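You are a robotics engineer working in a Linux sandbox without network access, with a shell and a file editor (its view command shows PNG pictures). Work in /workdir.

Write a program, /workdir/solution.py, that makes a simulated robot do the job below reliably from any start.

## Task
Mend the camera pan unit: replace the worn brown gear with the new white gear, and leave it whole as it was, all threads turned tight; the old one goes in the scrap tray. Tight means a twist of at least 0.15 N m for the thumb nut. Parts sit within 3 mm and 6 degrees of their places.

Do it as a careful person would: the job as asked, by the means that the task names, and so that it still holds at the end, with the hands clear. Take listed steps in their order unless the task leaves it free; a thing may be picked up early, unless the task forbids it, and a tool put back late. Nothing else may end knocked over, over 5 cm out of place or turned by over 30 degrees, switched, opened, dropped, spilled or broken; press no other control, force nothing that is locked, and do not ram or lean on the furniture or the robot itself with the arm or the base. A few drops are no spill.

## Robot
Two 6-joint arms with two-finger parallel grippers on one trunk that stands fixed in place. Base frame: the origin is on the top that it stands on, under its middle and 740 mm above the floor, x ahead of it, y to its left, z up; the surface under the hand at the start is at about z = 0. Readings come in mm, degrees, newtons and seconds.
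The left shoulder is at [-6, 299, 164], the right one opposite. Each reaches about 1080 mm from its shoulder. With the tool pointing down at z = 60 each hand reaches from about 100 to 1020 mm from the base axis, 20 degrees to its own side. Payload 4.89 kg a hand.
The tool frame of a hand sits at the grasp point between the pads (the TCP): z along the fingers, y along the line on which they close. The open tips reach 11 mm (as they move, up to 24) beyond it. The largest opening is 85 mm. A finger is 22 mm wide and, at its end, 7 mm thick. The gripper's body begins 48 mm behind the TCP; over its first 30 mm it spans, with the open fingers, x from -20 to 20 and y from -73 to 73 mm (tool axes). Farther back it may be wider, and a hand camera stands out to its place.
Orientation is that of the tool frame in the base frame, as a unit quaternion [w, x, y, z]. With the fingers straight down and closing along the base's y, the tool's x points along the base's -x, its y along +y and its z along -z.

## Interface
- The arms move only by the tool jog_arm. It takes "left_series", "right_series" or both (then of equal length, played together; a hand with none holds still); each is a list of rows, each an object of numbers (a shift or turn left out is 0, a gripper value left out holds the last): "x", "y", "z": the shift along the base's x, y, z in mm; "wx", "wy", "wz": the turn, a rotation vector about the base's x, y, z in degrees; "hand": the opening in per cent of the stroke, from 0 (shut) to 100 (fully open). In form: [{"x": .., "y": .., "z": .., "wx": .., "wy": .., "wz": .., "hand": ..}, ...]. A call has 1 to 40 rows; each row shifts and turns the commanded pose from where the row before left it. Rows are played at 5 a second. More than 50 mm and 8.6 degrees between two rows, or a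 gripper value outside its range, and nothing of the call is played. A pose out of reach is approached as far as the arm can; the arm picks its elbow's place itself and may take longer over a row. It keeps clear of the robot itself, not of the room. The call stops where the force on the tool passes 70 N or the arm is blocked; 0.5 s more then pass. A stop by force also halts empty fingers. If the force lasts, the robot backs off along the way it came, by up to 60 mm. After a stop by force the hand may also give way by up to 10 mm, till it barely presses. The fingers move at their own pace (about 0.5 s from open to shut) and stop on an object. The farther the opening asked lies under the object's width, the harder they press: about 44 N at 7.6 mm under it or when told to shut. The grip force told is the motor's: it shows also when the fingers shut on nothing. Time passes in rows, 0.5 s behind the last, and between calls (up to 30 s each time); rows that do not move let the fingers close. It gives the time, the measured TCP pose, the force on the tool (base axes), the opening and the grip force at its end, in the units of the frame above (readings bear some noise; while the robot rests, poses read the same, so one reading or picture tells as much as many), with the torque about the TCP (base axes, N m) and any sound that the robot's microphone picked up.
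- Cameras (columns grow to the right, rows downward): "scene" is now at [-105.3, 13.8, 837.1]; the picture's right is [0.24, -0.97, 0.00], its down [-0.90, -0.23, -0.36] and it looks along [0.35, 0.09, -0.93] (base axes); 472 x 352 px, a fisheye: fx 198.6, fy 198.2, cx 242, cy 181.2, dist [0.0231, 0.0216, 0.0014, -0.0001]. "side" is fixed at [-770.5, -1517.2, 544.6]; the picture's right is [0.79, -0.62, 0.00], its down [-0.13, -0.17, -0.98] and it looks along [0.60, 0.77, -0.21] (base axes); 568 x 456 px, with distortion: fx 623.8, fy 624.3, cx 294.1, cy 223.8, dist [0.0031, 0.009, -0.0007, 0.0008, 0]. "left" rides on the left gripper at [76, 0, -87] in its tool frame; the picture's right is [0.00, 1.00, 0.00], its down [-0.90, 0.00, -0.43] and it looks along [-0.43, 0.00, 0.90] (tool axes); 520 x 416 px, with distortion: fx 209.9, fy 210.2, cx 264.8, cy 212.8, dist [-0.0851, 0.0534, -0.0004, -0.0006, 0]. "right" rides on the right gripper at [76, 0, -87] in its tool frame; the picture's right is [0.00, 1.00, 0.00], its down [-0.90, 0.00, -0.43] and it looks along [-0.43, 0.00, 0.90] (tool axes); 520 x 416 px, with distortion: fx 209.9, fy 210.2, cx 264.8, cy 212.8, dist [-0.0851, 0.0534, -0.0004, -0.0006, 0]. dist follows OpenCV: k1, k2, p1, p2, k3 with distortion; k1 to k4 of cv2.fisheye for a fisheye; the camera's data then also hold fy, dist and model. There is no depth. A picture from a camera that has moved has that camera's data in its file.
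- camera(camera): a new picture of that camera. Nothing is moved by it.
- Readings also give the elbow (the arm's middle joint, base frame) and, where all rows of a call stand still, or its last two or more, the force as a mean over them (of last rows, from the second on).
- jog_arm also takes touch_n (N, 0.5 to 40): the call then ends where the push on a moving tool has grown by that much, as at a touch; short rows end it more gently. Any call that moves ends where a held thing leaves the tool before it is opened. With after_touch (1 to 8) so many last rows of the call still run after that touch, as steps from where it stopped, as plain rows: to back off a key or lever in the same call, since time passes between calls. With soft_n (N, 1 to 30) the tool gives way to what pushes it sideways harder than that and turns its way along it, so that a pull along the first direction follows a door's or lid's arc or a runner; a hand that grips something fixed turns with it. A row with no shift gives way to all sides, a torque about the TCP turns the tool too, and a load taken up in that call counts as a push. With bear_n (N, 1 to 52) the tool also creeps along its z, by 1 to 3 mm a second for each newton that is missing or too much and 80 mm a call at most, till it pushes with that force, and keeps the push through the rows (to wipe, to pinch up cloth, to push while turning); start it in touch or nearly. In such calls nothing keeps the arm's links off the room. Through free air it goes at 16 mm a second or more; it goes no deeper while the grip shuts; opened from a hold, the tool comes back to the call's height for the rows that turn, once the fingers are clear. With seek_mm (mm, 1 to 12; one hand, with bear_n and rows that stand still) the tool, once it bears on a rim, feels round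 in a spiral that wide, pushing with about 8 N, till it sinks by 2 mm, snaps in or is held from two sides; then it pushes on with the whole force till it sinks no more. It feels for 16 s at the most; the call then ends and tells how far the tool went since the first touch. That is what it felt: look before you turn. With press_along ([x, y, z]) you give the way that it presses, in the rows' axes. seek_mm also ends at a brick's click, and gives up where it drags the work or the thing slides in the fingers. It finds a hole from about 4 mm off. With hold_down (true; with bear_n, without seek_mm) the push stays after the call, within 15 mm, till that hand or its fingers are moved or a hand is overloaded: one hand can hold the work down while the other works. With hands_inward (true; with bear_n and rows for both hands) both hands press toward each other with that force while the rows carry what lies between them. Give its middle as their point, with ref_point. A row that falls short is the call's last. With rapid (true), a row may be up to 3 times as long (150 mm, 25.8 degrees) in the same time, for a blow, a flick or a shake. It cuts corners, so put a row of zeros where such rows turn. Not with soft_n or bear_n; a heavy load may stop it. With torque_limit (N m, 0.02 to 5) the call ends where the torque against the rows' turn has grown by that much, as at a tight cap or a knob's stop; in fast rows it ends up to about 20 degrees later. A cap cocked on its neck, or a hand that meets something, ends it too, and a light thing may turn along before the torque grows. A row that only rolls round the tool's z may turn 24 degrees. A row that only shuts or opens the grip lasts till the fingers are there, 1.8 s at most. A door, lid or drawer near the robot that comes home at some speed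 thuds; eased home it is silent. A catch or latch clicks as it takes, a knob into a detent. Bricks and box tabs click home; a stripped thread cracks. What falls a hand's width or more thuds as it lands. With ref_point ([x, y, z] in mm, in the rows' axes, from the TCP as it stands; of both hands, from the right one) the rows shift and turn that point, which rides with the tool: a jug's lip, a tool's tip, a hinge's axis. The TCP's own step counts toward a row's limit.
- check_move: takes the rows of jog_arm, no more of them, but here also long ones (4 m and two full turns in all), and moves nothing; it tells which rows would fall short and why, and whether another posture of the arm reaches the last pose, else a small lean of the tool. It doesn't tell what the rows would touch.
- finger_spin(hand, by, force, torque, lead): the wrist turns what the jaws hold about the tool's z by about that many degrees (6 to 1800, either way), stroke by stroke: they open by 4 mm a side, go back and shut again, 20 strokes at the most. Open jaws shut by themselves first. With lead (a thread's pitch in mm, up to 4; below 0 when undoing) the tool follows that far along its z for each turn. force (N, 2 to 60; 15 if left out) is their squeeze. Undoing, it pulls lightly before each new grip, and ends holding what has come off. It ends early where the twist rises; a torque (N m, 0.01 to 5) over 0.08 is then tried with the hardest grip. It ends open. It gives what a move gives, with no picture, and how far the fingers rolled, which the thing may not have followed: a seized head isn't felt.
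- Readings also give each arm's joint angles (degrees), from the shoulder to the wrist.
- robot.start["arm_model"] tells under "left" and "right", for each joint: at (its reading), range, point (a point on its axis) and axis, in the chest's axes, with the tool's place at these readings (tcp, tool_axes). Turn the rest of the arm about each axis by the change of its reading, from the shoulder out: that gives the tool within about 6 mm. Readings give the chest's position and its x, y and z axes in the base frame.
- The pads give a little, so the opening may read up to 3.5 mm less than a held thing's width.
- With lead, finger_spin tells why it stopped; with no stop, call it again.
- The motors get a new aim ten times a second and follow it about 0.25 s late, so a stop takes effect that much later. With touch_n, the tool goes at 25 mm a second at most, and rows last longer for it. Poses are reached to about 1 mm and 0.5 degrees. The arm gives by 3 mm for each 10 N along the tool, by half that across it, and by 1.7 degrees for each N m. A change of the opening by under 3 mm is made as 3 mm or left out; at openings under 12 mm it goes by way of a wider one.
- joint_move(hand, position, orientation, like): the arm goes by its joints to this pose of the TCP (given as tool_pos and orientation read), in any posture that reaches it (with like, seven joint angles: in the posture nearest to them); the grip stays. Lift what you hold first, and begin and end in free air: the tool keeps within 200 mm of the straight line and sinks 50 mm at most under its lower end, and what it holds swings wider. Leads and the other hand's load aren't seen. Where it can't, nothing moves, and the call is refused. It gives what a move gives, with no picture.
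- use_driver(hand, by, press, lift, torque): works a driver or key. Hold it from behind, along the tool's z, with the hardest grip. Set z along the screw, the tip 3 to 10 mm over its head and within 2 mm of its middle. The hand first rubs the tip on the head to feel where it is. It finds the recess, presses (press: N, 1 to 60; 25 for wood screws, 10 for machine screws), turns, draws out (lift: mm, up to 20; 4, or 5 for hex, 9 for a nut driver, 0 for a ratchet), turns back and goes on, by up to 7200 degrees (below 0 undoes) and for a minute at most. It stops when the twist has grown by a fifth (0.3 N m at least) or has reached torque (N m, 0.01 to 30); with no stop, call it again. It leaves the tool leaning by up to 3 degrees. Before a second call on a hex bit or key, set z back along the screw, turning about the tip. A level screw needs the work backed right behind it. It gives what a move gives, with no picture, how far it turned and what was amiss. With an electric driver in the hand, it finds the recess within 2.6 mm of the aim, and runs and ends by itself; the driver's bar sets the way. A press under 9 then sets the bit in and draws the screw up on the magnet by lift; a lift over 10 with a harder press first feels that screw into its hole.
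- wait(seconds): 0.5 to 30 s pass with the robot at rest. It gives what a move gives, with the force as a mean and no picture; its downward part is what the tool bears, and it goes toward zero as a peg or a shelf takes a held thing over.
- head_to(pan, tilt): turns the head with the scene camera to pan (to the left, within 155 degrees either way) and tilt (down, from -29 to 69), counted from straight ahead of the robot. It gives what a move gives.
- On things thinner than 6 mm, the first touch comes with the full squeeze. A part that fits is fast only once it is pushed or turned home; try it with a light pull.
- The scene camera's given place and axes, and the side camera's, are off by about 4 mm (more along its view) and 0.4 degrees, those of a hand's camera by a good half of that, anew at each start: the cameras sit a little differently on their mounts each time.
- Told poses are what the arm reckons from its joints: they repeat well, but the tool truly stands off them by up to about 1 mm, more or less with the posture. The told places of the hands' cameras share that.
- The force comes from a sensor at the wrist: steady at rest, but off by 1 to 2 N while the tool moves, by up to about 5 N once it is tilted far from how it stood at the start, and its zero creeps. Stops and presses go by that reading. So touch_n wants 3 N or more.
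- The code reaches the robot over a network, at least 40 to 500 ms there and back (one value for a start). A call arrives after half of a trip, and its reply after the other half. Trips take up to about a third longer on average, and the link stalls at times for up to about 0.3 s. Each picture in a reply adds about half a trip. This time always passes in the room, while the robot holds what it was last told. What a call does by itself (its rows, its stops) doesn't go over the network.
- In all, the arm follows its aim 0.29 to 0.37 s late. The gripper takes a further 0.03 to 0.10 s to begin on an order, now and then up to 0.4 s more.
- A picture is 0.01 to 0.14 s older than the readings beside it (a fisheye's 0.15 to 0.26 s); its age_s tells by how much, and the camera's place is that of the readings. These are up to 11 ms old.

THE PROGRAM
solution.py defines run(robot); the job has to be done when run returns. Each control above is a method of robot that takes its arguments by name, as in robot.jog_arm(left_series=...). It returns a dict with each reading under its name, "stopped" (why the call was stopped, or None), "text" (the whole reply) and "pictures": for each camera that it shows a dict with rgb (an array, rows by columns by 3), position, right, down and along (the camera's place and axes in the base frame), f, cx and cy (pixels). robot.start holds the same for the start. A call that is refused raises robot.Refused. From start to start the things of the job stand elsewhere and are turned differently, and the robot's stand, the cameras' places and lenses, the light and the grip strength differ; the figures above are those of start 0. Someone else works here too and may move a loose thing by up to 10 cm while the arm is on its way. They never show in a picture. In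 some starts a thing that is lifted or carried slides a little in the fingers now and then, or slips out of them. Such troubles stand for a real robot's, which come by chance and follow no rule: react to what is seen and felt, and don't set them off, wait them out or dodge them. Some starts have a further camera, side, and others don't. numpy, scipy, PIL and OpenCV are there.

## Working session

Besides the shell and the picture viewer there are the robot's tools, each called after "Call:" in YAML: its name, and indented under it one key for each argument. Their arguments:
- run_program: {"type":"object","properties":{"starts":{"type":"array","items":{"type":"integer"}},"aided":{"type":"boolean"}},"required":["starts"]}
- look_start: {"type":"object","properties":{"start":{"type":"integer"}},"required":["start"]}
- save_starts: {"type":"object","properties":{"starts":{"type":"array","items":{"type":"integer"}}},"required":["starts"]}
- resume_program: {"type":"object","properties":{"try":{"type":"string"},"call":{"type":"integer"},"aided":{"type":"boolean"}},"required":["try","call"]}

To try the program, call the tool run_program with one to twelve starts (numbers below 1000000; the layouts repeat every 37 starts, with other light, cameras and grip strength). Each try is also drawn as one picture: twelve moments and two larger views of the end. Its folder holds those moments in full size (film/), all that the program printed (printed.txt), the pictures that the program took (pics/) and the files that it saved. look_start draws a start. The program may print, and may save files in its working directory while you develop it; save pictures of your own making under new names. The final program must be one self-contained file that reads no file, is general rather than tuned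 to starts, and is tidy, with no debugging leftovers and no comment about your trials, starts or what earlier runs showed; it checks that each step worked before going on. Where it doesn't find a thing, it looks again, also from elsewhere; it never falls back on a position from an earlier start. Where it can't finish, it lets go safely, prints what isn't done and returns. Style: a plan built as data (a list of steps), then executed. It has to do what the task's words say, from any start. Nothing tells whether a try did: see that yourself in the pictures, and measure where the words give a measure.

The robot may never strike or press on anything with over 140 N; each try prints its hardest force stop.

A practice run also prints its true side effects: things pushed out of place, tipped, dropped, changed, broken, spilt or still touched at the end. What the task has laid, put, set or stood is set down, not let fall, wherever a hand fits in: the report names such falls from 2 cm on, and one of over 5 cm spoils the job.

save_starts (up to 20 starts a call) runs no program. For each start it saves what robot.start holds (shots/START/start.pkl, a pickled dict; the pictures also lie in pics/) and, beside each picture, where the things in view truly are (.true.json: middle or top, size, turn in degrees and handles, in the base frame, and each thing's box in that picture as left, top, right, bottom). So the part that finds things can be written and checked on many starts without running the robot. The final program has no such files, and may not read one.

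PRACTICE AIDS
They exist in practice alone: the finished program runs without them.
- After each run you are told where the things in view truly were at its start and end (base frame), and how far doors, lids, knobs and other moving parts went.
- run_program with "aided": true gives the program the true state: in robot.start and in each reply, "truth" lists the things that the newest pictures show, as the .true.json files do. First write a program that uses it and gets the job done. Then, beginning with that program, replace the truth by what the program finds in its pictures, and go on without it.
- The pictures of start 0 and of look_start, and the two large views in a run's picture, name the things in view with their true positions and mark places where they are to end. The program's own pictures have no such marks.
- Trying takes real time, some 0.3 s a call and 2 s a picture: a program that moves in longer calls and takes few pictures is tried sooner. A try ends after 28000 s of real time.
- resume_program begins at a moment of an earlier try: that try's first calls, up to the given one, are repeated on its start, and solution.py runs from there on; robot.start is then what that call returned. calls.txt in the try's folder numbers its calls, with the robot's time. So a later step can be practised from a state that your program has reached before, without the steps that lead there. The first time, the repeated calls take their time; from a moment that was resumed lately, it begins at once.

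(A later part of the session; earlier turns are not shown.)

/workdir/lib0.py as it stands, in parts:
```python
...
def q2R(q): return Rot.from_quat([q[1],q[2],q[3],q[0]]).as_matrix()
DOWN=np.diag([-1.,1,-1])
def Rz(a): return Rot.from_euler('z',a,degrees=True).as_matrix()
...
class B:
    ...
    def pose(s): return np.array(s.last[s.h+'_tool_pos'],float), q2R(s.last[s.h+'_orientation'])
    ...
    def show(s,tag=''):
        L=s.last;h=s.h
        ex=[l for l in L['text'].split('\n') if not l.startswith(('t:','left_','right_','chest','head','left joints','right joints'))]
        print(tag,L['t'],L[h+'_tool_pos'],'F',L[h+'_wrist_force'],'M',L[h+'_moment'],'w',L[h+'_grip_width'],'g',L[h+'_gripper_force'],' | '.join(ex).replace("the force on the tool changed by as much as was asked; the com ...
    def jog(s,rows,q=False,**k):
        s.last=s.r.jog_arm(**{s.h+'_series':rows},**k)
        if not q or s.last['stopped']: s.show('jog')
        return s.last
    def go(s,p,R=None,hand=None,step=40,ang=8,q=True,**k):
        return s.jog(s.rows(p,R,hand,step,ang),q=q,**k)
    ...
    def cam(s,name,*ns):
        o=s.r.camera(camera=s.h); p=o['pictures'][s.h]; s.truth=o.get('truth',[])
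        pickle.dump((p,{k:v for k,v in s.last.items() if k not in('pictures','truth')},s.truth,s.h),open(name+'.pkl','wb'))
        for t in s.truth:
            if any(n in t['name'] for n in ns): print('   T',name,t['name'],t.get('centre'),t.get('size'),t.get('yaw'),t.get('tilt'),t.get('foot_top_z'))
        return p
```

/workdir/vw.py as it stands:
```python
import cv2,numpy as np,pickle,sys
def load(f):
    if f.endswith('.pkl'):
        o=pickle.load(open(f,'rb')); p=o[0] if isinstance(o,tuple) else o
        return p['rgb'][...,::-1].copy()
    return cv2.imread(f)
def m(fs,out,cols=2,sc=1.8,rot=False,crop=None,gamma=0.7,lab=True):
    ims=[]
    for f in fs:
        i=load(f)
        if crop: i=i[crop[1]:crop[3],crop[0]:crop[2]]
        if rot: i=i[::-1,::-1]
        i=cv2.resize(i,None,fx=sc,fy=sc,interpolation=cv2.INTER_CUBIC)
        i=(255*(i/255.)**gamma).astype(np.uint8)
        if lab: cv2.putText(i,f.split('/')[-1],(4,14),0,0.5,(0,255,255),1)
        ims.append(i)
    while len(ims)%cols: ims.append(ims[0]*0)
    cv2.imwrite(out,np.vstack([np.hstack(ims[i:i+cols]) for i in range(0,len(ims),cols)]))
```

View /workdir/v/b.png

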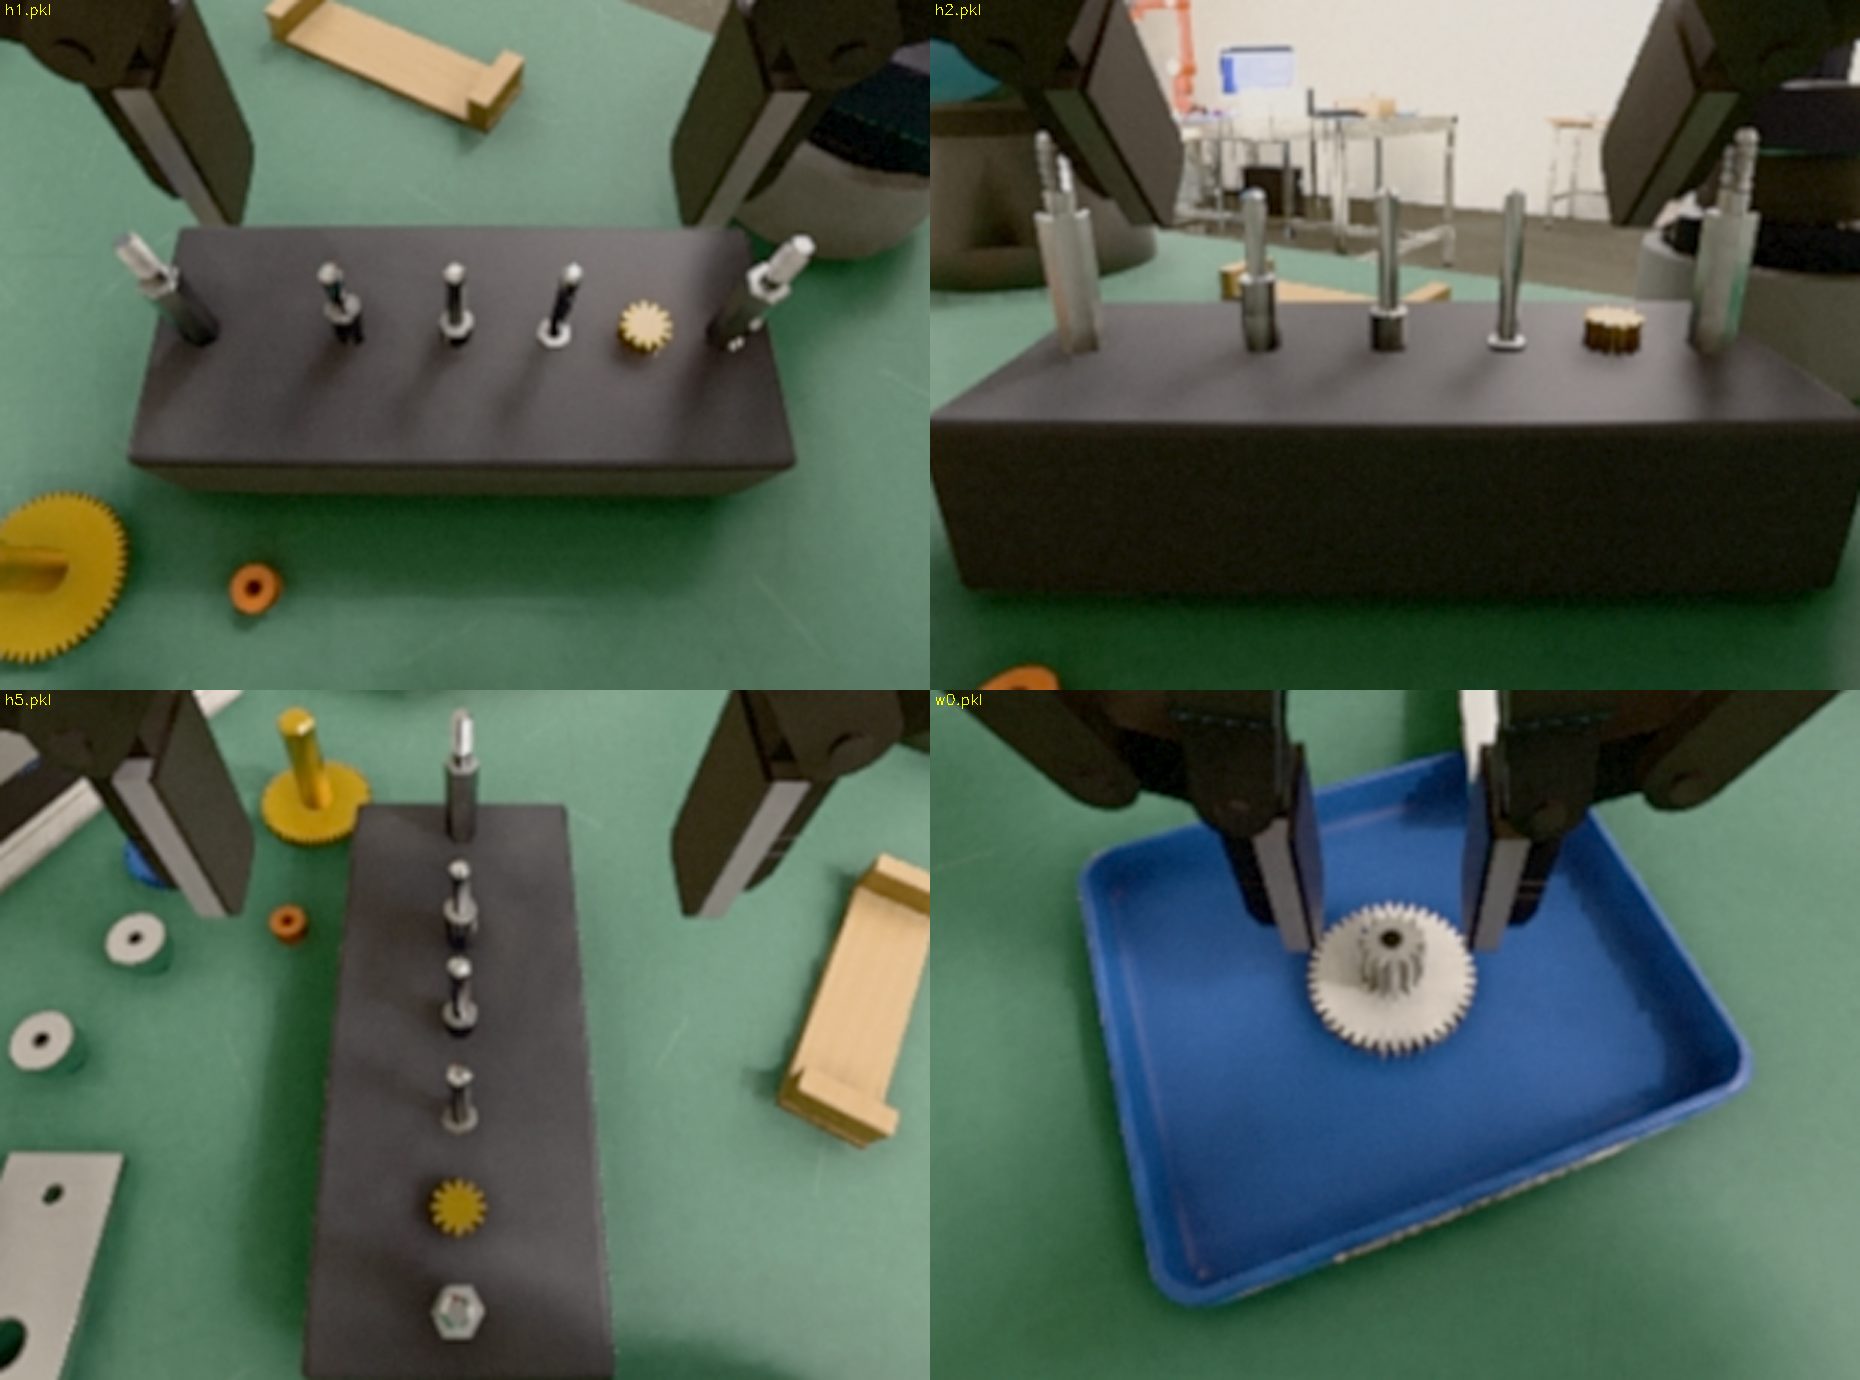

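```bash
cd /workdir; python3 - <<'E'
s=open('lib0.py').read()
s=s.replace("if not q or s.last['stopped']: s.show('jog')","if not q or s.last['stopped'] or 'out of reach' in s.last['text']: s.show('jog')")
open('lib0.py','w').write(s)
E
grep -n camera runs/009_start0/calls.txt | tail -28 | head -16; cat lib0.py > solution.py; cat >> solution.py <<'E'
def run(robot):
    b=B(robot)
    c=np.array([167,-79.5,0.]); U=Rz(-59.6); R=Rz(-59.6)@DOWN
    p,_=b.pose(); b.go([p[0],p[1],170],step=15)
    b.go([250,-150,190],R)
    b.go([200,50,170],R,hand=35)
    b.go([189,235,170],R)
    o=robot.check_move(left_series=[dict(z=-100),dict(z=-35)]); print(o)
    o=robot.check_move(left_series=[dict(wz=-90),dict(z=-100),dict(z=-35)]); print(o)
    b.go([189,235,170],Rz(-149.6)@DOWN)
    b.go([189,235,37],step=20); b.jog([dict(hand=8)]); b.go([189,235,170],step=25);b.cam('w1','white')
    b.go(c+U@[-27,0,170],R)
    b.go(c+U@[-27,0,125],R); b.cam('w2','white')
    p0,_=b.pose(); cmd=np.zeros(3)
    for d,n in [([0,0,0],1),([0,0,0],3),([.3,0,0],1),([.3,0,0],1),([.3,0,0],1),([.3,0,0],1),([-.3,0,0],1),([-.3,0,0],1),([-.3,0,0],1),([-.3,0,0],1),([0,0,0],5),([0,.3,0],1),([0,.3,0],1),([0,.3,0],1),([0,-.3,0],1),([0,-.3,0],1),([0,-.3,0],1),([0,0,10],3),([0,0,-10],3),([0,0,10],3),([0,0,-2],15),([10,0,0],3),([-10,0,0],3),([0,0,0],5),([-10,0,0],3),([10,0,0],3),([0,0,0],5)]:
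        b.jog([dict(x=d[0],y=d[1],z=d[2])]*n,q=True); cmd+=np.array(d)*n
        p,Rm=b.pose()
        print(d,n,np.round(p-p0-cmd,1),np.round(Rot.from_matrix(Rm@R.T).as_rotvec(degrees=True),2),b.last['left_wrist_force'])
    for du,dv in [(0,0),(0,1),(0,2),(0,3),(0,-1),(0,-2),(0,-3),(1,0),(2,0),(-1,0),(-2,0)]:
        b.go(c+U@[-27+du,dv,122],R); b.go(c+U@[-27+du,dv,122],R)
        print('try',du,dv,np.round(U.T@(b.pose()[0]-c),1))
        b.jog([dict(z=-2)]*23,touch_n=4); print('  ->',np.round(U.T@(b.pose()[0]-c),1))
        b.cam('x','white','housing')
        p,_=b.pose(); b.go([p[0],p[1],122],step=8)
E
```

```text
136:136 525.1 s camera
140:140 530.6 s camera
146:146 538.6 s camera
149:149 543.1 s camera
156:156 555.3 s camera
158:158 556.8 s camera
161:161 559.8 s camera
164:164 564.1 s camera
166:166 567.5 s camera
168:168 569.8 s camera
170:170 572.1 s camera
172:172 574.3 s camera
176:176 581.0 s camera
180:180 585.5 s camera
183:183 589.6 s camera
187:187 597.3 s camera
```

Call:
resume_program:
  try: "008_start0"
  call: 152
  aided: true

```text
start 0: the program ran to its end; ended at 697 s after 96 calls; force stops 0; side effects: none; picture: runs/010_start0/film.png
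truly, at the start (base frame, mm): pan unit housing middle [167.0, -79.0, 48.0], turned -59.0 degrees; white gear middle [189.0, 235.0, 15.0], turned -129.0 degrees; blue gear middle [168.0, -81.0, 65.0], turned -59.0 degrees; brass output gear middle [184.0, -108.0, 87.0], turned -59.0 degrees; bearing plate middle [167.0, -79.0, 81.0], turned -59.0 degrees; thumb nut middle [128.0, -12.0, 92.0], turned -59.0 degrees; study camera middle [179.0, -111.0, 123.0], turned -59.0 degrees; worn brown gear middle [153.0, -56.0, 57.0], turned -59.0 degrees; pan scrap top [349.0, -318.0, 4.0], turned -90.0 degrees; pan unit leaflet middle [482.0, -2.0, 133.0], turned -93.0 degrees; scrap tray middle [349.0, -318.0, 9.0], turned -90.0 degrees
truly, at the end (base frame, mm): pan unit housing middle [167.0, -79.0, 48.0], turned -60.0 degrees; white gear middle [189.0, 235.0, 15.0], turned -129.0 degrees; blue gear middle [330.0, -109.0, 11.0], turned -60.0 degrees; brass output gear middle [291.0, -160.0, 25.0], turned -61.0 degrees; orange spacer middle [260.0, -99.0, 4.0], turned -60.0 degrees; bearing plate middle [224.0, 95.0, 14.0], turned -60.0 degrees; thumb nut middle [300.0, -59.0, 9.0], turned -147.0 degrees; thumb nut middle [300.0, -10.0, 9.0], turned -62.0 degrees; study camera middle [296.0, 57.0, 22.0], turned -59.0 degrees; worn brown gear middle [330.0, -310.0, 15.0], turned -60.0 degrees; pan scrap top [349.0, -318.0, 4.0], turned -90.0 degrees; plate rest middle [45.0, -190.0, 9.0], turned -90.0 degrees; spares tray middle [189.0, 235.0, 9.0], turned -129.0 degrees; pan unit leaflet middle [482.0, -2.0, 133.0], turned -93.0 degrees; scrap tray middle [349.0, -318.0, 9.0], turned -90.0 degrees
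 F [-0.6, -1.1, 0.7] M [0.04, 0.09, 0.01] w 7.2 g 0.0 stopped in row 10 (left hand): TOUCH
  -> [-27.5   2.8 105.9]
   T x pan unit housing [167.0, -79.0, 48.0] [190.0, 80.0, 96.0] -60.0 0 [0.0, 96.0]
   T x white gear [189.0, 235.0, 15.0] [40.0, 40.0, 22.0] -129.0 0 [4.0, 26.0]
try 0 -1 [-26.7  -0.5 122. ]
jog 642.7 [152.9, -56.4, 76.4] F [0.7, -0.3, -0.2] M [0.06, 0.1, 0.02] w 6.8 g 0.0 
  -> [-27.1  -0.5  76.4]
   T x pan unit housing [167.0, -79.0, 48.0] [190.0, 80.0, 96.0] -60.0 0 [0.0, 96.0]
   T x white gear [189.0, 235.0, 15.0] [40.0, 40.0, 22.0] -129.0 0 [4.0, 26.0]
try 0 -2 [-26.8  -2.6 121.9]
jog 649.9 [151.6, -57.1, 104.8] F [1.3, 0.4, 1.0] M [-0.02, 0.03, 0.01] w 7.2 g 0.3 stopped in row 11 (left hand): TOUCH
  -> [-27.1  -1.9 104.8]
   T x pan unit housing [167.0, -79.0, 48.0] [190.0, 80.0, 96.0] -60.0 0 [0.0, 96.0]
   T x white gear [189.0, 235.0, 15.0] [40.0, 40.0, 22.0] -129.0 0 [4.0, 26.0]
try 0 -3 [-27.1  -3.  121.9]
jog 656.3 [151.1, -58.0, 106.0] F [0.2, 0.0, 1.0] M [0.03, -0.08, 0.01] w 7.2 g 0.2 stopped in row 11 (left hand): TOUCH
  -> [-26.6  -2.8 106. ]
   T x pan unit housing [167.0, -79.0, 48.0] [190.0, 80.0, 96.0] -60.0 0 [0.0, 96.0]
   T x white gear [189.0, 235.0, 15.0] [40.0, 40.0, 22.0] -129.0 0 [4.0, 26.0]
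try 1 0 [-25.9  -0.5 122.2]
jog 665.2 [153.4, -57.1, 75.9] F [-0.1, -0.4, -0.1] M [0.05, 0.01, 0.02] w 6.8 g 0.1 
  -> [-26.2  -0.4  75.9]
   T x pan unit housing [167.0, -79.0, 48.0] [190.0, 80.0, 96.0] -60.0 0 [0.0, 96.0]
   T x white gear [189.0, 235.0, 15.0] [40.0, 40.0, 22.0] -129.0 0 [4.0, 26.0]
try 2 0 [-2.530e+01  1.000e-01  1.221e+02]
jog 675.0 [154.6, -58.6, 76.1] F [0.0, -0.3, 0.4] M [0.03, 0.01, 0.01] w 6.8 g 0.0 
  -> [-24.3  -0.1  76.1]
   T x pan unit housing [167.0, -79.0, 48.0] [190.0, 80.0, 96.0] -60.0 0 [0.0, 96.0]
   T x white gear [189.0, 235.0, 15.0] [40.0, 40.0, 22.0] -129.0 0 [4.0, 26.0]
try -1 0 [-2.750e+01  1.000e-01  1.216e+02]
jog 684.7 [153.1, -55.0, 76.4] F [-0.1, -0.1, -0.3] M [0.0, -0.01, 0.03] w 6.8 g 0.1 
  -> [-28.2   0.4  76.4]
   T x pan unit housing [167.0, -79.0, 48.0] [190.0, 80.0, 96.0] -60.0 0 [0.0, 96.0]
   T x white gear [189.0, 235.0, 15.0] [40.0, 40.0, 22.0] -129.0 0 [4.0, 26.0]
try -2 0 [-29.2   0.6 121.8]
jog 694.4 [152.7, -54.0, 76.3] F [0.4, -0.2, 0.5] M [0.03, 0.08, 0.03] w 6.8 g 0.1 
  -> [-29.2   0.6  76.3]
   T x pan unit housing [167.0, -79.0, 48.0] [190.0, 80.0, 96.0] -60.0 0 [0.0, 96.0]
   T x white gear [189.0, 235.0, 15.0] [40.0, 40.0, 22.0] -129.0 0 [4.0, 26.0]
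```

```bash
cd /workdir; cut -c1-420 runs/010_start0/printed.txt | head -60
```

```text
{'stopped': None, 'text': "left hand would fall short: row 2 (row 2: the arm would meet the robot's body; short by 18.0 mm and 0.0 degrees; no clear posture reaches the last pose from here; it does with the tool turned by [-8.0, 13.0, 0.0] degrees about the base axes)", 'left hand would fall short': "row 2 (row 2: the arm would meet the robot's body; short by 18.0 mm and 0.0 degrees; no clear posture reaches the last
{'stopped': None, 'text': "left hand would fall short: row 3 (row 3: the arm would meet the robot's body; short by 20.0 mm and 0.0 degrees; no clear posture reaches the last pose from here; it does with the tool turned by [13.0, 8.0, 0.0] degrees about the base axes)", 'left hand would fall short': "row 3 (row 3: the arm would meet the robot's body; short by 20.0 mm and 0.0 degrees; no clear posture reaches the last 
jog 561.5 [189.7, 235.1, 54.0] F [0.4, -0.1, 0.8] M [0.03, 0.08, 0.01] w 29.5 g 0.0 left hand out of reach, approached as far as the arm can: row 7 (row 7: the arm would meet the robot's body; short by 17.0 mm and 0.0 degrees)
jog 562.7 [189.7, 235.1, 54.0] F [0.4, -0.3, 0.6] M [0.06, 0.08, 0.0] w 6.8 g 0.0 
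   T w1 white gear [189.0, 235.0, 15.0] [40.0, 40.0, 22.0] -129.0 0 [4.0, 26.0]
   T w2 white gear [189.0, 235.0, 15.0] [40.0, 40.0, 22.0] -129.0 0 [4.0, 26.0]
[0, 0, 0] 1 [ 0.1 -0.1  0.2] [-0.06 -0.1   0.11] [0.5, 0.3, 0.0]
[0, 0, 0] 3 [ 0.1 -0.1  0.1] [-0.06 -0.1   0.11] [0.4, 0.4, 0.0]
[0.3, 0, 0] 1 [-0.2 -0.1  0.1] [-0.06 -0.1   0.11] [0.2, 0.1, 0.1]
[0.3, 0, 0] 1 [-0.5 -0.1  0.1] [-0.06 -0.1   0.11] [0.5, -0.3, 0.2]
[0.3, 0, 0] 1 [0.2 0.1 0.2] [-0.06 -0.1   0.11] [0.1, -0.4, 0.1]
[0.3, 0, 0] 1 [-0.1  0.1  0.2] [-0.06 -0.1   0.11] [0.3, -0.4, -0.1]
[-0.3, 0, 0] 1 [0.2 0.1 0.2] [-0.06 -0.1   0.11] [0.7, -0.4, 0.0]
[-0.3, 0, 0] 1 [0.5 0.1 0.2] [-0.06 -0.1   0.11] [0.3, -0.5, 0.3]
[-0.3, 0, 0] 1 [-0.3 -0.2  0.1] [-0.06 -0.1   0.11] [0.6, -0.6, 0.5]
[-0.3, 0, 0] 1 [ 0.  -0.2  0.1] [-0.06 -0.1   0.11] [0.5, -0.3, 0.5]
[0, 0, 0] 5 [ 0.  -0.2  0.1] [-0.06 -0.1   0.11] [0.6, -0.4, 0.4]
[0, 0.3, 0] 1 [ 0.  -0.5  0.1] [-0.06 -0.1   0.11] [0.8, -0.5, 0.7]
[0, 0.3, 0] 1 [ 0.  -0.8  0.1] [-0.06 -0.1   0.11] [0.7, -0.3, 0.3]
[0, 0.3, 0] 1 [-0.4 -0.2  0.9] [-0.06 -0.1   0.11] [0.5, 0.1, 0.2]
[0, -0.3, 0] 1 [-0.4  0.   0.9] [-0.06 -0.1   0.11] [0.6, -0.2, 0.1]
[0, -0.3, 0] 1 [-0.4  0.3  0.9] [-0.06 -0.1   0.11] [0.5, -0.2, -0.2]
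[0, -0.3, 0] 1 [-0.2 -0.4  0.7] [-0.06 -0.1   0.11] [0.3, -0.7, 0.0]
[0, 0, 10] 3 [ 0.  -0.6  0.8] [-0.06 -0.1   0.11] [0.6, 0.0, -0.2]
[0, 0, -10] 3 [-0.1  0.   0. ] [0.   0.   0.11] [-0.1, -0.4, 0.2]
[0, 0, 10] 3 [-0.2  0.2  1.1] [-0.06 -0.1   0.11] [0.5, 0.1, -0.9]
[0, 0, -2] 15 [-0.2 -0.1  0.4] [0.   0.   0.11] [0.5, -0.4, 0.5]
[10, 0, 0] 3 [ 0.3 -0.5  1. ] [-0.06 -0.1   0.11] [-0.5, -0.7, 0.8]
[-10, 0, 0] 3 [-0.3  0.3  0.1] [-0.06 -0.1   0.11] [0.5, -0.2, -0.1]
[0, 0, 0] 5 [-0.2  0.3  0.1] [-0.06 -0.1   0.11] [1.0, 0.0, -0.2]
[-10, 0, 0] 3 [ 0.1 -0.1  1.1] [-0.06 -0.1   0.11] [0.9, 0.1, 0.1]
[10, 0, 0] 3 [-0.2  0.1  1. ] [0.   0.   0.11] [-0.2, 0.2, 0.1]
[0, 0, 0] 5 [-0.4  0.   1.1] [-0.06 -0.1   0.11] [-0.1, 0.0, 0.1]
try 0 0 [-27.4   0.4 121.5]
jog 613.0 [153.1, -56.0, 76.1] F [0.3, 0.2, 0.5] M [-0.03, 0.05, 0.02] w 6.8 g 0.0 
  -> [-27.3  -0.1  76.1]
   T x pan unit housing [167.0, -79.0, 48.0] [190.0, 80.0, 96.0] -60.0 0 [0.0, 96.0]
   T x white gear [189.0, 235.0, 15.0] [40.0, 40.0, 22.0] -129.0 0 [4.0, 26.0]
try 0 1 [-26.1   1.3 122. ]
jog 620.3 [154.8, -56.4, 102.7] F [0.6, 0.3, 0.2] M [-0.03, 0.1, 0.0] w 7.2 g 0.0 stopped in row 12 (left hand): TOUCH
  -> [-26.1   1.2 102.7]
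   T x pan unit housing [167.0, -79.0, 48.0] [190.0, 80.0, 96.0] -60.0 0 [0.0, 96.0]
   T x white gear [189.0, 235.0, 15.0] [40.0, 40.0, 22.0] -129.0 0 [4.0, 26.0]
try 0 2 [-27.    1.4 122.3]
jog 627.1 [154.0, -55.3, 102.8] F [0.0, -0.1, -0.4] M [-0.01, 0.09, 0.01] w 7.2 g 0.3 stopped in row 12 (left hand): TOUCH
  -> [-27.5   1.  102.8]
   T x pan unit housing [167.0, -79.0, 48.0] [190.0, 80.0, 96.0] -60.0 0 [0.0, 96.0]
   T x white gear [189.0, 235.0, 15.0] [40.0, 40.0, 22.0] -129.0 0 [4.0, 26.0]
try 0 3 [-27.6   3.3 121.4]
jog 633.5 [155.5, -54.4, 105.9] F [-0.6, -1.1, 0.7] M [0.04, 0.09, 0.01] w 7.2 g 0.0 stopped in row 10 (left hand): TOUCH
  -> [-27.5   2.8 105.9]
   T x pan unit housing [167.0, -79.0, 48.0] [190.0, 80.0, 96.0] -60.0 0 [0.0, 96.0]
   T x white gear [189.0, 235.0, 15.0] [40.0, 40.0, 22.0] -129.0 0 [4.0, 26.0]
try 0 -1 [-26.7  -0.5 122. ]
jog 642.7 [152.9, -56.4, 76.4] F [0.7, -0.3, -0.2] M [0.06, 0.1, 0.02] w 6.8 g 0.0 
  -> [-27.1  -0.5  76.4]
   T x pan unit housing [167.0, -79.0, 48.0] [190.0, 80.0, 96.0] -60.0 0 [0.0, 96.0]
   T x white gear [189.0, 235.0, 15.0] [40.0, 40.0, 22.0] -129.0 0 [4.0, 26.0]
try 0 -2 [-26.8  -2.6 121.9]
jog 649.9 [151.6, -57.1, 104.8] F [1.3, 0.4, 1.0] M [-0.02, 0.03, 0.01] w 7.2 g 0.3 stopped in row 11 (left hand): TOUCH
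```

```bash
cd /workdir; python3 - <<'E'
import pickle,numpy as np,json,glob
for s in range(0,37):
    d=pickle.load(open(f'shots/{s}/start.pkl','rb'))
    a=d['arm_model']
    T={}
    for f in glob.glob(f'shots/{s}/pics/*.true.json'):
        for t in json.load(open(f))['things']: T[t['name']]=t
    W=np.array(T['white gear']['centre'][:2]); S=np.array(T['pan scrap']['top'][:2])
    bl=np.array(a['left']['point'][0][:2]); br=np.array(a['right']['point'][0][:2])
    n=np.linalg.norm
    print(s,a['left']['point'][0],a['right']['point'][0],d['chest position'],'W l%d r%d  S l%d r%d'%(n(W-bl),n(W-br),n(S-bl),n(S-br)), 'cams', d['pictures']['left']['rgb'].shape, d['pictures']['left']['f'],d['pictures']['right']['f'],d['pictures']['left']['dist'][:2],d['pictures']['scene']['rgb'].shape,d['pictures']['scene']['f'])
E
```

```text
0 [60.0, 420.0, 0.0] [60.0, -420.0, 0.0] [0.2, -0.0, 164.0] W l225 r667  S l792 r306 cams (416, 520, 3) 209.9 209.9 [-0.0851  0.0534] (352, 472, 3) 198.6
1 [60.0, 420.0, 0.0] [60.0, -420.0, 0.0] [0.0, 0.1, 164.1] W l145 r811  S l573 r318 cams (416, 520, 3) 209.9 209.9 [-0.0851  0.0534] (352, 472, 3) 198.6
2 [60.0, 420.0, 0.0] [60.0, -420.0, 0.0] [-0.0, -0.0, 164.1] W l301 r551  S l879 r226 cams (416, 520, 3) 209.9 209.9 [-0.0851  0.0534] (352, 472, 3) 198.6
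3 [60.0, 420.0, 0.0] [60.0, -420.0, 0.0] [0.2, -0.0, 163.9] W l287 r587  S l830 r169 cams (416, 520, 3) 209.9 209.9 [-0.0851  0.0534] (352, 472, 3) 198.6
4 [60.0, 420.0, 0.0] [60.0, -420.0, 0.0] [-0.1, 0.1, 164.1] W l263 r653  S l690 r178 cams (416, 520, 3) 209.9 209.9 [-0.0851  0.0534] (352, 472, 3) 198.6
5 [60.0, 420.0, 0.0] [60.0, -420.0, 0.0] [0.0, -0.2, 164.2] W l178 r672  S l804 r201 cams (416, 520, 3) 209.9 209.9 [-0.0851  0.0534] (352, 472, 3) 198.6
6 [60.0, 420.0, 0.0] [60.0, -420.0, 0.0] [0.1, -0.0, 163.9] W l201 r682  S l669 r205 cams (416, 520, 3) 209.9 209.9 [-0.0851  0.0534] (352, 472, 3) 198.6
7 [60.0, 420.0, 0.0] [60.0, -420.0, 0.0] [0.0, 0.2, 164.0] W l157 r691  S l819 r139 cams (416, 520, 3) 209.9 209.9 [-0.0851  0.0534] (352, 472, 3) 198.6
8 [60.0, 420.0, 0.0] [60.0, -420.0, 0.0] [0.1, -0.1, 164.1] W l221 r666  S l823 r196 cams (416, 520, 3) 209.9 209.9 [-0.0851  0.0534] (352, 472, 3) 198.6
9 [60.0, 420.0, 0.0] [60.0, -420.0, 0.0] [0.1, -0.0, 164.1] W l212 r763  S l696 r182 cams (416, 520, 3) 209.9 209.9 [-0.0851  0.0534] (352, 472, 3) 198.6
10 [60.0, 420.0, 0.0] [60.0, -420.0, 0.0] [0.0, 0.1, 164.1] W l143 r790  S l710 r139 cams (416, 520, 3) 209.9 209.9 [-0.0851  0.0534] (352, 472, 3) 198.6
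11 [60.0, 420.0, 0.0] [60.0, -420.0, 0.0] [0.1, 0.0, 164.1] W l263 r741  S l617 r318 cams (416, 520, 3) 209.9 209.9 [-0.0851  0.0534] (352, 472, 3) 198.6
12 [60.0, 420.0, 0.0] [60.0, -420.0, 0.0] [-0.0, 0.1, 163.9] W l271 r763  S l800 r166 cams (416, 520, 3) 209.9 209.9 [-0.0851  0.0534] (352, 472, 3) 198.6
13 [60.0, 420.0, 0.0] [60.0, -420.0, 0.0] [-0.0, -0.2, 164.0] W l228 r631  S l683 r221 cams (416, 520, 3) 209.9 209.9 [-0.0851  0.0534] (352, 472, 3) 198.6
14 [60.0, 420.0, 0.0] [60.0, -420.0, 0.0] [0.0, 0.1, 164.0] W l227 r652  S l687 r232 cams (416, 520, 3) 209.9 209.9 [-0.0851  0.0534] (352, 472, 3) 198.6
15 [60.0, 420.0, 0.0] [60.0, -420.0, 0.0] [0.1, 0.1, 164.0] W l243 r663  S l795 r285 cams (416, 520, 3) 209.9 209.9 [-0.0851  0.0534] (352, 472, 3) 198.6
16 [60.0, 420.0, 0.0] [60.0, -420.0, 0.0] [0.1, 0.0, 164.0] W l653 r191  S l251 r589 cams (416, 520, 3) 209.9 209.9 [-0.0851  0.0534] (352, 472, 3) 198.6
17 [60.0, 420.0, 0.0] [60.0, -420.0, 0.0] [-0.0, -0.1, 164.0] W l308 r592  S l826 r188 cams (416, 520, 3) 209.9 209.9 [-0.0851  0.0534] (352, 472, 3) 198.6
18 [60.0, 420.0, 0.0] [60.0, -420.0, 0.0] [0.0, -0.1, 164.0] W l238 r654  S l778 r208 cams (416, 520, 3) 209.9 209.9 [-0.0851  0.0534] (352, 472, 3) 198.6
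19 [60.0, 420.0, 0.0] [60.0, -420.0, 0.0] [-0.1, -0.1, 164.2] W l199 r759  S l583 r316 cams (416, 520, 3) 209.9 209.9 [-0.0851  0.0534] (352, 472, 3) 198.6
20 [60.0, 420.0, 0.0] [60.0, -420.0, 0.0] [-0.2, 0.1, 164.0] W l602 r261  S l247 r598 cams (416, 520, 3) 209.9 209.9 [-0.0851  0.0534] (352, 472, 3) 198.6
21 [60.0, 420.0, 0.0] [60.0, -420.0, 0.0] [-0.0, -0.1, 164.0] W l211 r685  S l634 r282 cams (416, 520, 3) 209.9 209.9 [-0.0851  0.0534] (352, 472, 3) 198.6
22 [60.0, 420.0, 0.0] [60.0, -420.0, 0.0] [0.0, 0.1, 164.1] W l202 r648  S l698 r254 cams (416, 520, 3) 209.9 209.9 [-0.0851  0.0534] (352, 472, 3) 198.6
23 [60.0, 420.0, 0.0] [60.0, -420.0, 0.0] [-0.1, -0.2, 164.0] W l306 r721  S l640 r250 cams (416, 520, 3) 209.9 209.9 [-0.0851  0.0534] (352, 472, 3) 198.6
24 [60.0, 420.0, 0.0] [60.0, -420.0, 0.0] [-0.1, -0.1, 163.8] W l210 r651  S l731 r221 cams (416, 520, 3) 209.9 209.9 [-0.0851  0.0534] (352, 472, 3) 198.6
25 [60.0, 420.0, 0.0] [60.0, -420.0, 0.0] [0.1, -0.0, 163.9] W l309 r603  S l880 r190 cams (416, 520, 3) 209.9 209.9 [-0.0851  0.0534] (352, 472, 3) 198.6
26 [60.0, 420.0, 0.0] [60.0, -420.0, 0.0] [-0.1, 0.1, 164.0] W l291 r771  S l626 r254 cams (416, 520, 3) 209.9 209.9 [-0.0851  0.0534] (352, 472, 3) 198.6
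27 [60.0, 420.0, 0.0] [60.0, -420.0, 0.0] [-0.0, -0.1, 164.2] W l173 r688  S l799 r226 cams (416, 520, 3) 209.9 209.9 [-0.0851  0.0534] (352, 472, 3) 198.6
28 [60.0, 420.0, 0.0] [60.0, -420.0, 0.0] [-0.0, 0.0, 163.9] W l341 r736  S l708 r207 cams (416, 520, 3) 209.9 209.9 [-0.0851  0.0534] (352, 472, 3) 198.6
29 [60.0, 420.0, 0.0] [60.0, -420.0, 0.0] [0.1, -0.2, 164.0] W l174 r678  S l716 r222 cams (416, 520, 3) 209.9 209.9 [-0.0851  0.0534] (352, 472, 3) 198.6
30 [60.0, 420.0, 0.0] [60.0, -420.0, 0.0] [0.1, 0.3, 164.2] W l337 r642  S l879 r166 cams (416, 520, 3) 209.9 209.9 [-0.0851  0.0534] (352, 472, 3) 198.6
31 [60.0, 420.0, 0.0] [60.0, -420.0, 0.0] [0.2, 0.1, 164.0] W l256 r766  S l826 r303 cams (416, 520, 3) 209.9 209.9 [-0.0851  0.0534] (352, 472, 3) 198.6
32 [60.0, 420.0, 0.0] [60.0, -420.0, 0.0] [-0.1, 0.0, 164.0] W l222 r637  S l565 r318 cams (416, 520, 3) 209.9 209.9 [-0.0851  0.0534] (352, 472, 3) 198.6
33 [60.0, 420.0, 0.0] [60.0, -420.0, 0.0] [0.0, 0.1, 163.9] W l214 r716  S l646 r279 cams (416, 520, 3) 209.9 209.9 [-0.0851  0.0534] (352, 472, 3) 198.6
34 [60.0, 420.0, 0.0] [60.0, -420.0, 0.0] [-0.1, 0.2, 164.1] W l202 r713  S l641 r228 cams (416, 520, 3) 209.9 209.9 [-0.0851  0.0534] (352, 472, 3) 198.6
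35 [60.0, 420.0, 0.0] [60.0, -420.0, 0.0] [0.0, 0.1, 164.0] W l333 r667  S l833 r202 cams (416, 520, 3) 209.9 209.9 [-0.0851  0.0534] (352, 472, 3) 198.6
36 [60.0, 420.0, 0.0] [60.0, -420.0, 0.0] [0.1, -0.0, 163.9] W l185 r794  S l777 r242 cams (416, 520, 3) 209.9 209.9 [-0.0851  0.0534] (352, 472, 3) 198.6
```

```bash
cd /workdir; python3 - <<'E'
import pickle,numpy as np
from lib0 import *
for s in [0,1,2,4,8,16,22,24,33]:
    d=pickle.load(open(f'shots/{s}/start.pkl','rb'))
    p=d['pictures']['scene']
    o=''
    for h in ['left','right']:
        R=q2R(d[h+'_orientation']); c=d['pictures'][h]
        o+=str(np.round(R.T@(c['position']-d[h+'_tool_pos']),1))+str(np.round(R.T@c['along'],3))
    print(s,d['head pan, tilt'],p['position'],p['along'],o)
E
python3 - <<'E'
from vw import *
m(['shots/16/pics/000_side.png','shots/20/pics/000_side.png','shots/4/pics/000_side.png','shots/23/pics/000_side.png'],'v/b.png',2,1.5)
E
```

```text
0 [14.2, 68.8] [-105.3   13.8  837.1] [ 0.3513  0.0887 -0.932 ] [ 75.1   1.3 -86.5][-0.43   0.     0.903][ 75.9   0.2 -87.8][-0.428  0.001  0.904]
1 [25.6, 68.8] [-109.2   24.4  837. ] [ 0.327   0.1562 -0.932 ] [ 75.1  -1.3 -86.5][-0.431  0.     0.902][ 75.4  -0.3 -87.3][-0.431  0.001  0.902]
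2 [-36.3, 68.8] [-114.6  -33.3  837. ] [ 0.2921 -0.2144 -0.932 ] [ 76.4  -0.9 -86.4][-0.431  0.003  0.902][ 75.6  -0.2 -87.3][-0.429  0.003  0.903]
4 [-24.8, 55.3] [-94.2 -30.3 852.3] [ 0.517  -0.2389 -0.8219] [ 74.9  -1.4 -86.3][-0.432  0.002  0.902][ 75.6  -0.4 -87.4][-0.431  0.     0.902]
8 [3.8, 56.2] [-88.6   4.7 851.1] [ 0.5558  0.0366 -0.8305] [ 74.5  -1.4 -86.5][-0.429  0.001  0.903][ 75.3   0.  -87.7][-0.428  0.001  0.904]
16 [-6.6, 51.4] [-84.   -8.8 857.3] [ 0.6196 -0.0716 -0.7816] [ 75.3  -1.1 -86.5][-0.43  -0.001  0.903][ 75.5   0.  -87.4][-0.43  -0.001  0.903]
22 [3.6, 47.5] [-80.    5.1 862.7] [ 0.6744  0.0426 -0.7372] [ 77.   -0.6 -86.2][-0.43   0.     0.903][ 75.7  -0.1 -87.3][-0.43  -0.001  0.902]
24 [-6.7, 69.7] [-105.3   -6.5  836.1] [ 0.3443 -0.0406 -0.938 ] [ 77.3  -0.7 -86.3][-0.431  0.     0.902][ 76.   -0.6 -87.4][-0.432  0.001  0.902]
33 [25.4, 60.4] [-99.6  28.7 846. ] [ 0.4469  0.2116 -0.8692] [ 75.6  -1.7 -86.5][-0.431 -0.001  0.902][ 75.5  -0.3 -87.3][-0.431 -0.001  0.902]
```

View /workdir/v/b.png

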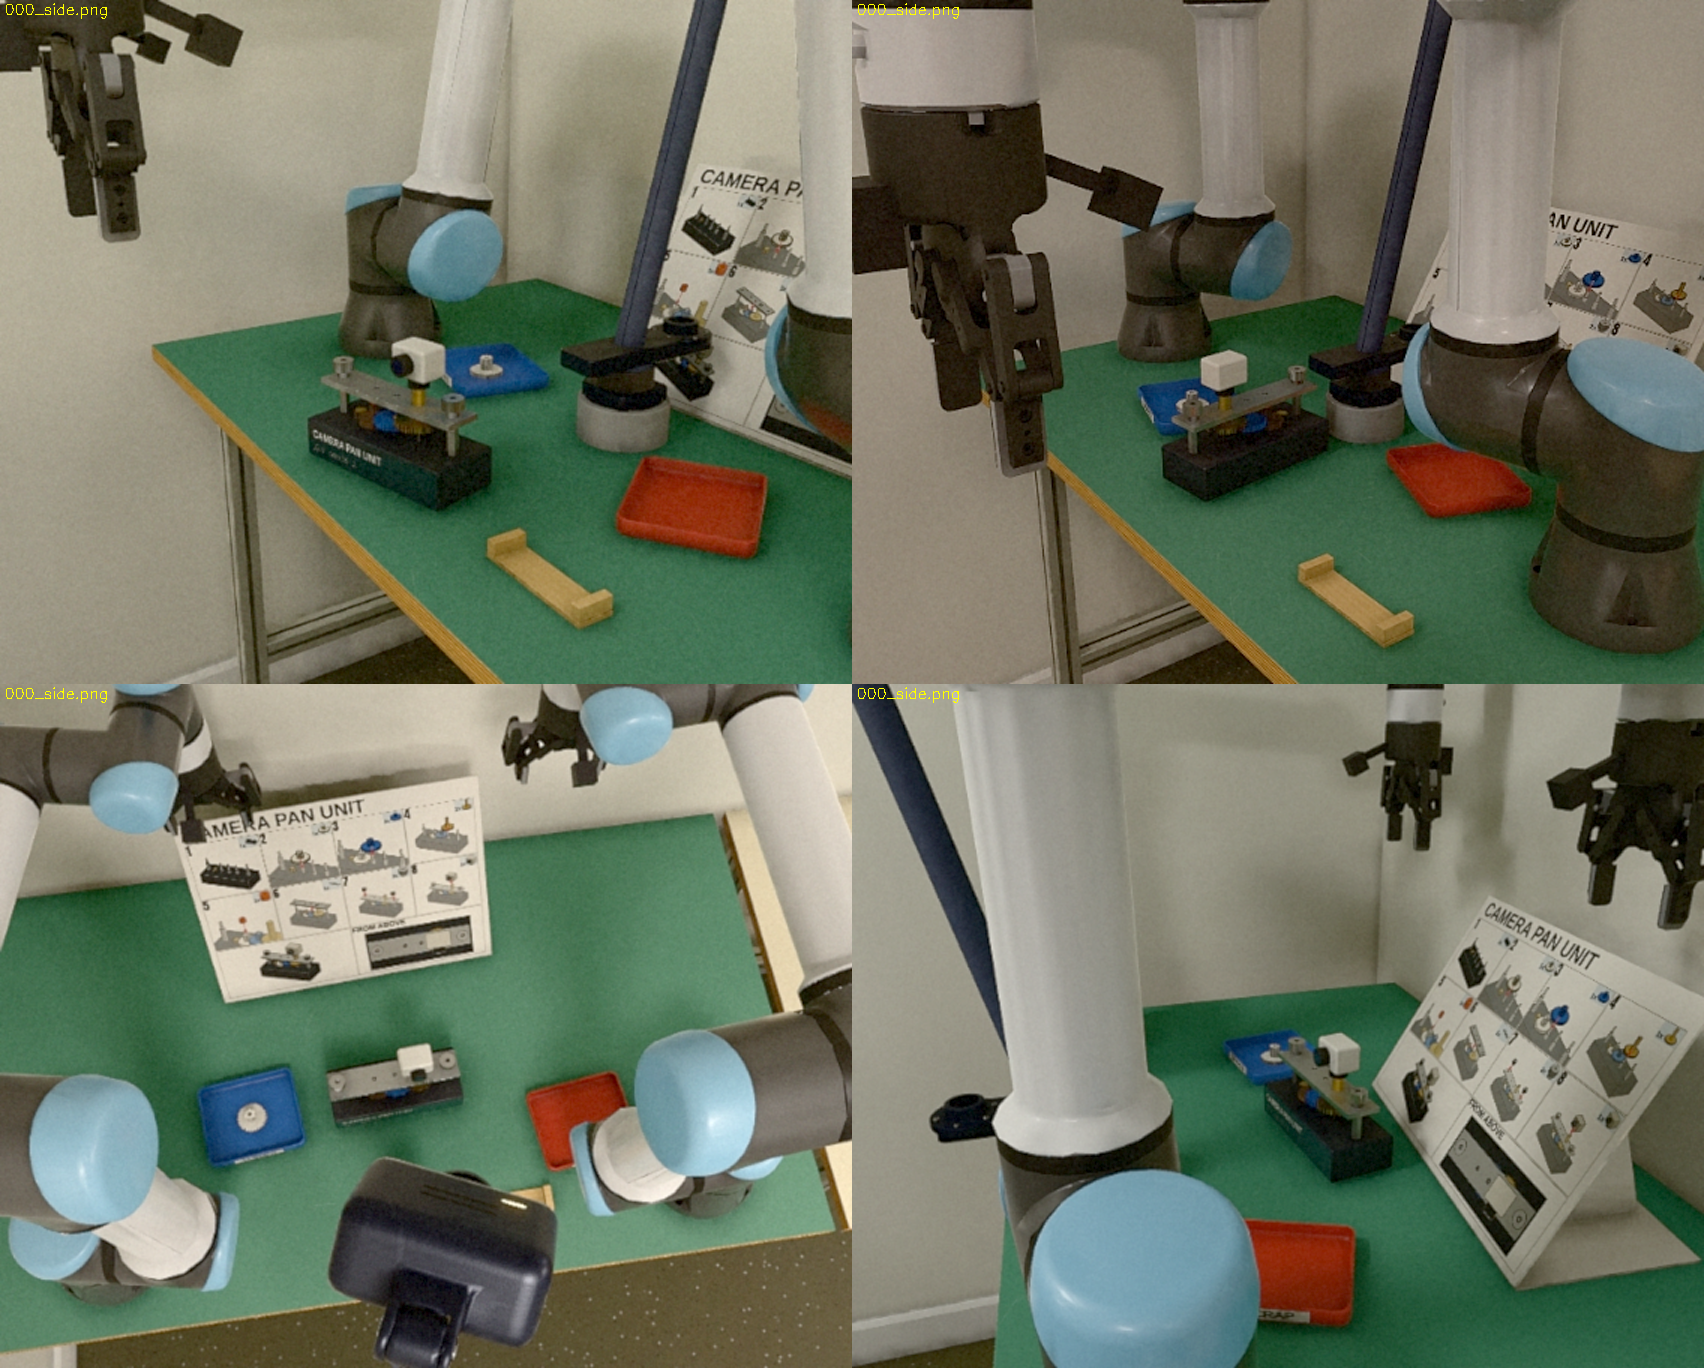

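```bash
cd /workdir; python3 - <<'E'
import pickle,numpy as np,glob
from lib0 import *
for f in sorted(glob.glob('runs/00[789]_start0/*.pkl'))[::2]:
    c,L,T,h=pickle.load(open(f,'rb'))
    R=q2R(L[h+'_orientation'])
    A=np.array([c['right'],c['down'],c['along']])
    print(f[5:],np.round(L[h+'_tool_pos']),np.round(R.T@(c['position']-L[h+'_tool_pos']),1),np.round(R.T@c['along'],3),np.round(R.T@c['right'],3),c['age_s'])
E
```

```text
007_start0/c0.pkl [ 185. -107.  144.] [ 77.1  -0.6 -86.6] [-0.432 -0.     0.902] [-0.  1. -0.] 0.035
007_start0/c2.pkl [ 184. -107.  200.] [ 77.   -0.7 -86.5] [-0.433 -0.     0.902] [-0.  1. -0.] 0.044
007_start0/c4.pkl [300.  60. 200.] [ 77.2  -0.5 -86.3] [-0.433 -0.002  0.902] [-0.001  1.     0.002] 0.044
007_start0/n1.pkl [ 206. -147.  115.] [ 74.4   1.  -86.5] [-0.43  -0.     0.903] [0.001 1.    0.001] 0.043
007_start0/n3.pkl [ 207. -147.  124.] [ 74.6   0.7 -86.6] [-0.43  -0.001  0.903] [0.    1.    0.001] 0.03
007_start0/s1.pkl [167. -79. 150.] [ 77.1  -0.3 -86.5] [-0.43  -0.002  0.903] [0.    1.    0.002] 0.024
008_start0/bl1.pkl [168. -82. 111.] [ 76.5   1.3 -86.6] [-0.43  -0.003  0.903] [-0.001  1.     0.003] 0.02
008_start0/blue_down.pkl [ 330. -110.   32.] [ 76.5   1.3 -86.4] [-0.431 -0.002  0.902] [-0.001  1.     0.001] 0.032
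008_start0/br1.pkl [ 183. -108.  142.] [ 76.5   1.4 -86.8] [-0.43  -0.002  0.903] [-0.001  1.     0.002] 0.042
008_start0/brass_down.pkl [ 290. -160.   56.] [ 76.5   1.2 -86.2] [-0.431 -0.001  0.902] [-0.001  1.     0.   ] 0.025
008_start0/brown_down.pkl [ 330. -311.   37.] [ 76.7   1.2 -86.6] [-0.431  0.     0.902] [0.001 1.    0.   ] 0.029
008_start0/bw1.pkl [154. -57. 103.] [ 76.5   1.2 -86.8] [-0.43  -0.001  0.903] [-0.001  1.     0.001] 0.035
008_start0/g1.pkl [166. -79. 130.] [ 77.2  -0.8 -86.5] [-0.433 -0.     0.902] [-0.002  1.    -0.001] 0.027
008_start0/h1.pkl [ 296. -261.  166.] [ 76.5   1.  -86.7] [-0.43  -0.001  0.903] [0.001 1.    0.001] 0.045
008_start0/n2.pkl [128. -12. 125.] [ 74.7  -0.6 -86.5] [-0.43   0.002  0.903] [ 0.001  1.    -0.002] 0.033
008_start0/nut1_down.pkl [300. -10.  29.] [ 76.4   1.3 -86.5] [-0.431 -0.     0.902] [-0.  1.  0.] 0.041
008_start0/nut2_down.pkl [300. -59.  30.] [ 76.2   1.5 -86.8] [-0.43  -0.001  0.903] [-0.001  1.     0.001] 0.02
008_start0/p1.pkl [167. -80. 129.] [ 77.   -0.7 -87. ] [-0.432  0.     0.902] [ 0.001  1.    -0.   ] 0.02
008_start0/p3.pkl [165. -74. 135.] [ 76.7   1.1 -86.3] [-0.431 -0.002  0.902] [0.001 1.    0.002] 0.024
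008_start0/plate_down.pkl [220. 100.  32.] [ 76.4   1.2 -86.6] [-0.43  -0.     0.903] [0.    1.    0.001] 0.024
008_start0/sp1.pkl [153. -57. 110.] [ 76.7   1.5 -86.6] [-0.431 -0.     0.903] [-0.  1.  0.] 0.032
008_start0/spacer_down.pkl [262. -99.  27.] [ 76.3   1.5 -86.5] [-0.43  -0.001  0.903] [-0.     1.     0.001] 0.024
009_start0/h1.pkl [167. -80. 125.] [ 77.2  -0.8 -86.5] [-0.432 -0.     0.902] [0.001 1.    0.001] 0.033
009_start0/h3.pkl [167. -80. 130.] [ 76.3  -1.2 -86.8] [-0.431  0.     0.903] [-0.001  1.    -0.001] 0.049
009_start0/h5.pkl [167. -80. 130.] [ 76.6   1.4 -86.6] [-0.43  -0.003  0.903] [-0.002  1.     0.003] 0.043
009_start0/h7.pkl [167. -80. 130.] [ 74.4   1.  -86.4] [-0.429 -0.002  0.903] [-0.001  1.     0.002] 0.042
009_start0/w1.pkl [189. 235. 170.] [ 76.4   1.  -87.1] [-0.428 -0.001  0.904] [0.    1.    0.001] 0.033
009_start0/x.pkl [152. -54.  76.] [ 76.6   1.3 -86.3] [-0.431 -0.001  0.903] [-0.001  1.     0.   ] 0.027
```

```bash
cd /workdir; sed -n 138,148p runs/008_start0/calls.txt; cat lib0.py > solution.py; cat >> solution.py <<'E'
def run(robot):
    b=B(robot)
    c=np.array([167,-79.5,0.]); U=Rz(-59.6); R=Rz(-59.6)@DOWN
    p,_=b.pose(); b.go([p[0],p[1],122],step=8)
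    for du,dv,a in [(0,0,0),(0,0,2.4),(0,0,4.7),(0,0,7),(0,1,0),(0,2,0),(0,3,0),(0,-1,0),(0,-2,0),(0,-3,0),(1.5,0,0),(2.5,0,0),(-1.5,0,0),(-2.5,0,0)]:
        b.go(c+U@[-27+du,dv,122],Rz(a)@R); b.go(c+U@[-27+du,dv,122],Rz(a)@R)
        p0=np.round(U.T@(b.pose()[0]-c),1)
        b.jog([dict(z=-2)]*23,touch_n=4,q=True); print('try',du,dv,a,p0,'  ->',np.round(U.T@(b.pose()[0]-c),1),np.round(U.T@b.last['left_wrist_force'],1))
        b.cam('x','brown')
        p,_=b.pose(); b.go([p[0],p[1],122],step=8)
    b.cam('x','brown','housing')
E
```

```text
138 529.2 s jog_arm
139 531.0 s jog_arm
140 531.2 s camera
141 532.5 s jog_arm
142 534.1 s jog_arm
143 535.8 s jog_arm
144 537.4 s jog_arm
145 539.0 s jog_arm
146 539.2 s camera
147 541.1 s jog_arm
148 543.7 s jog_arm
```

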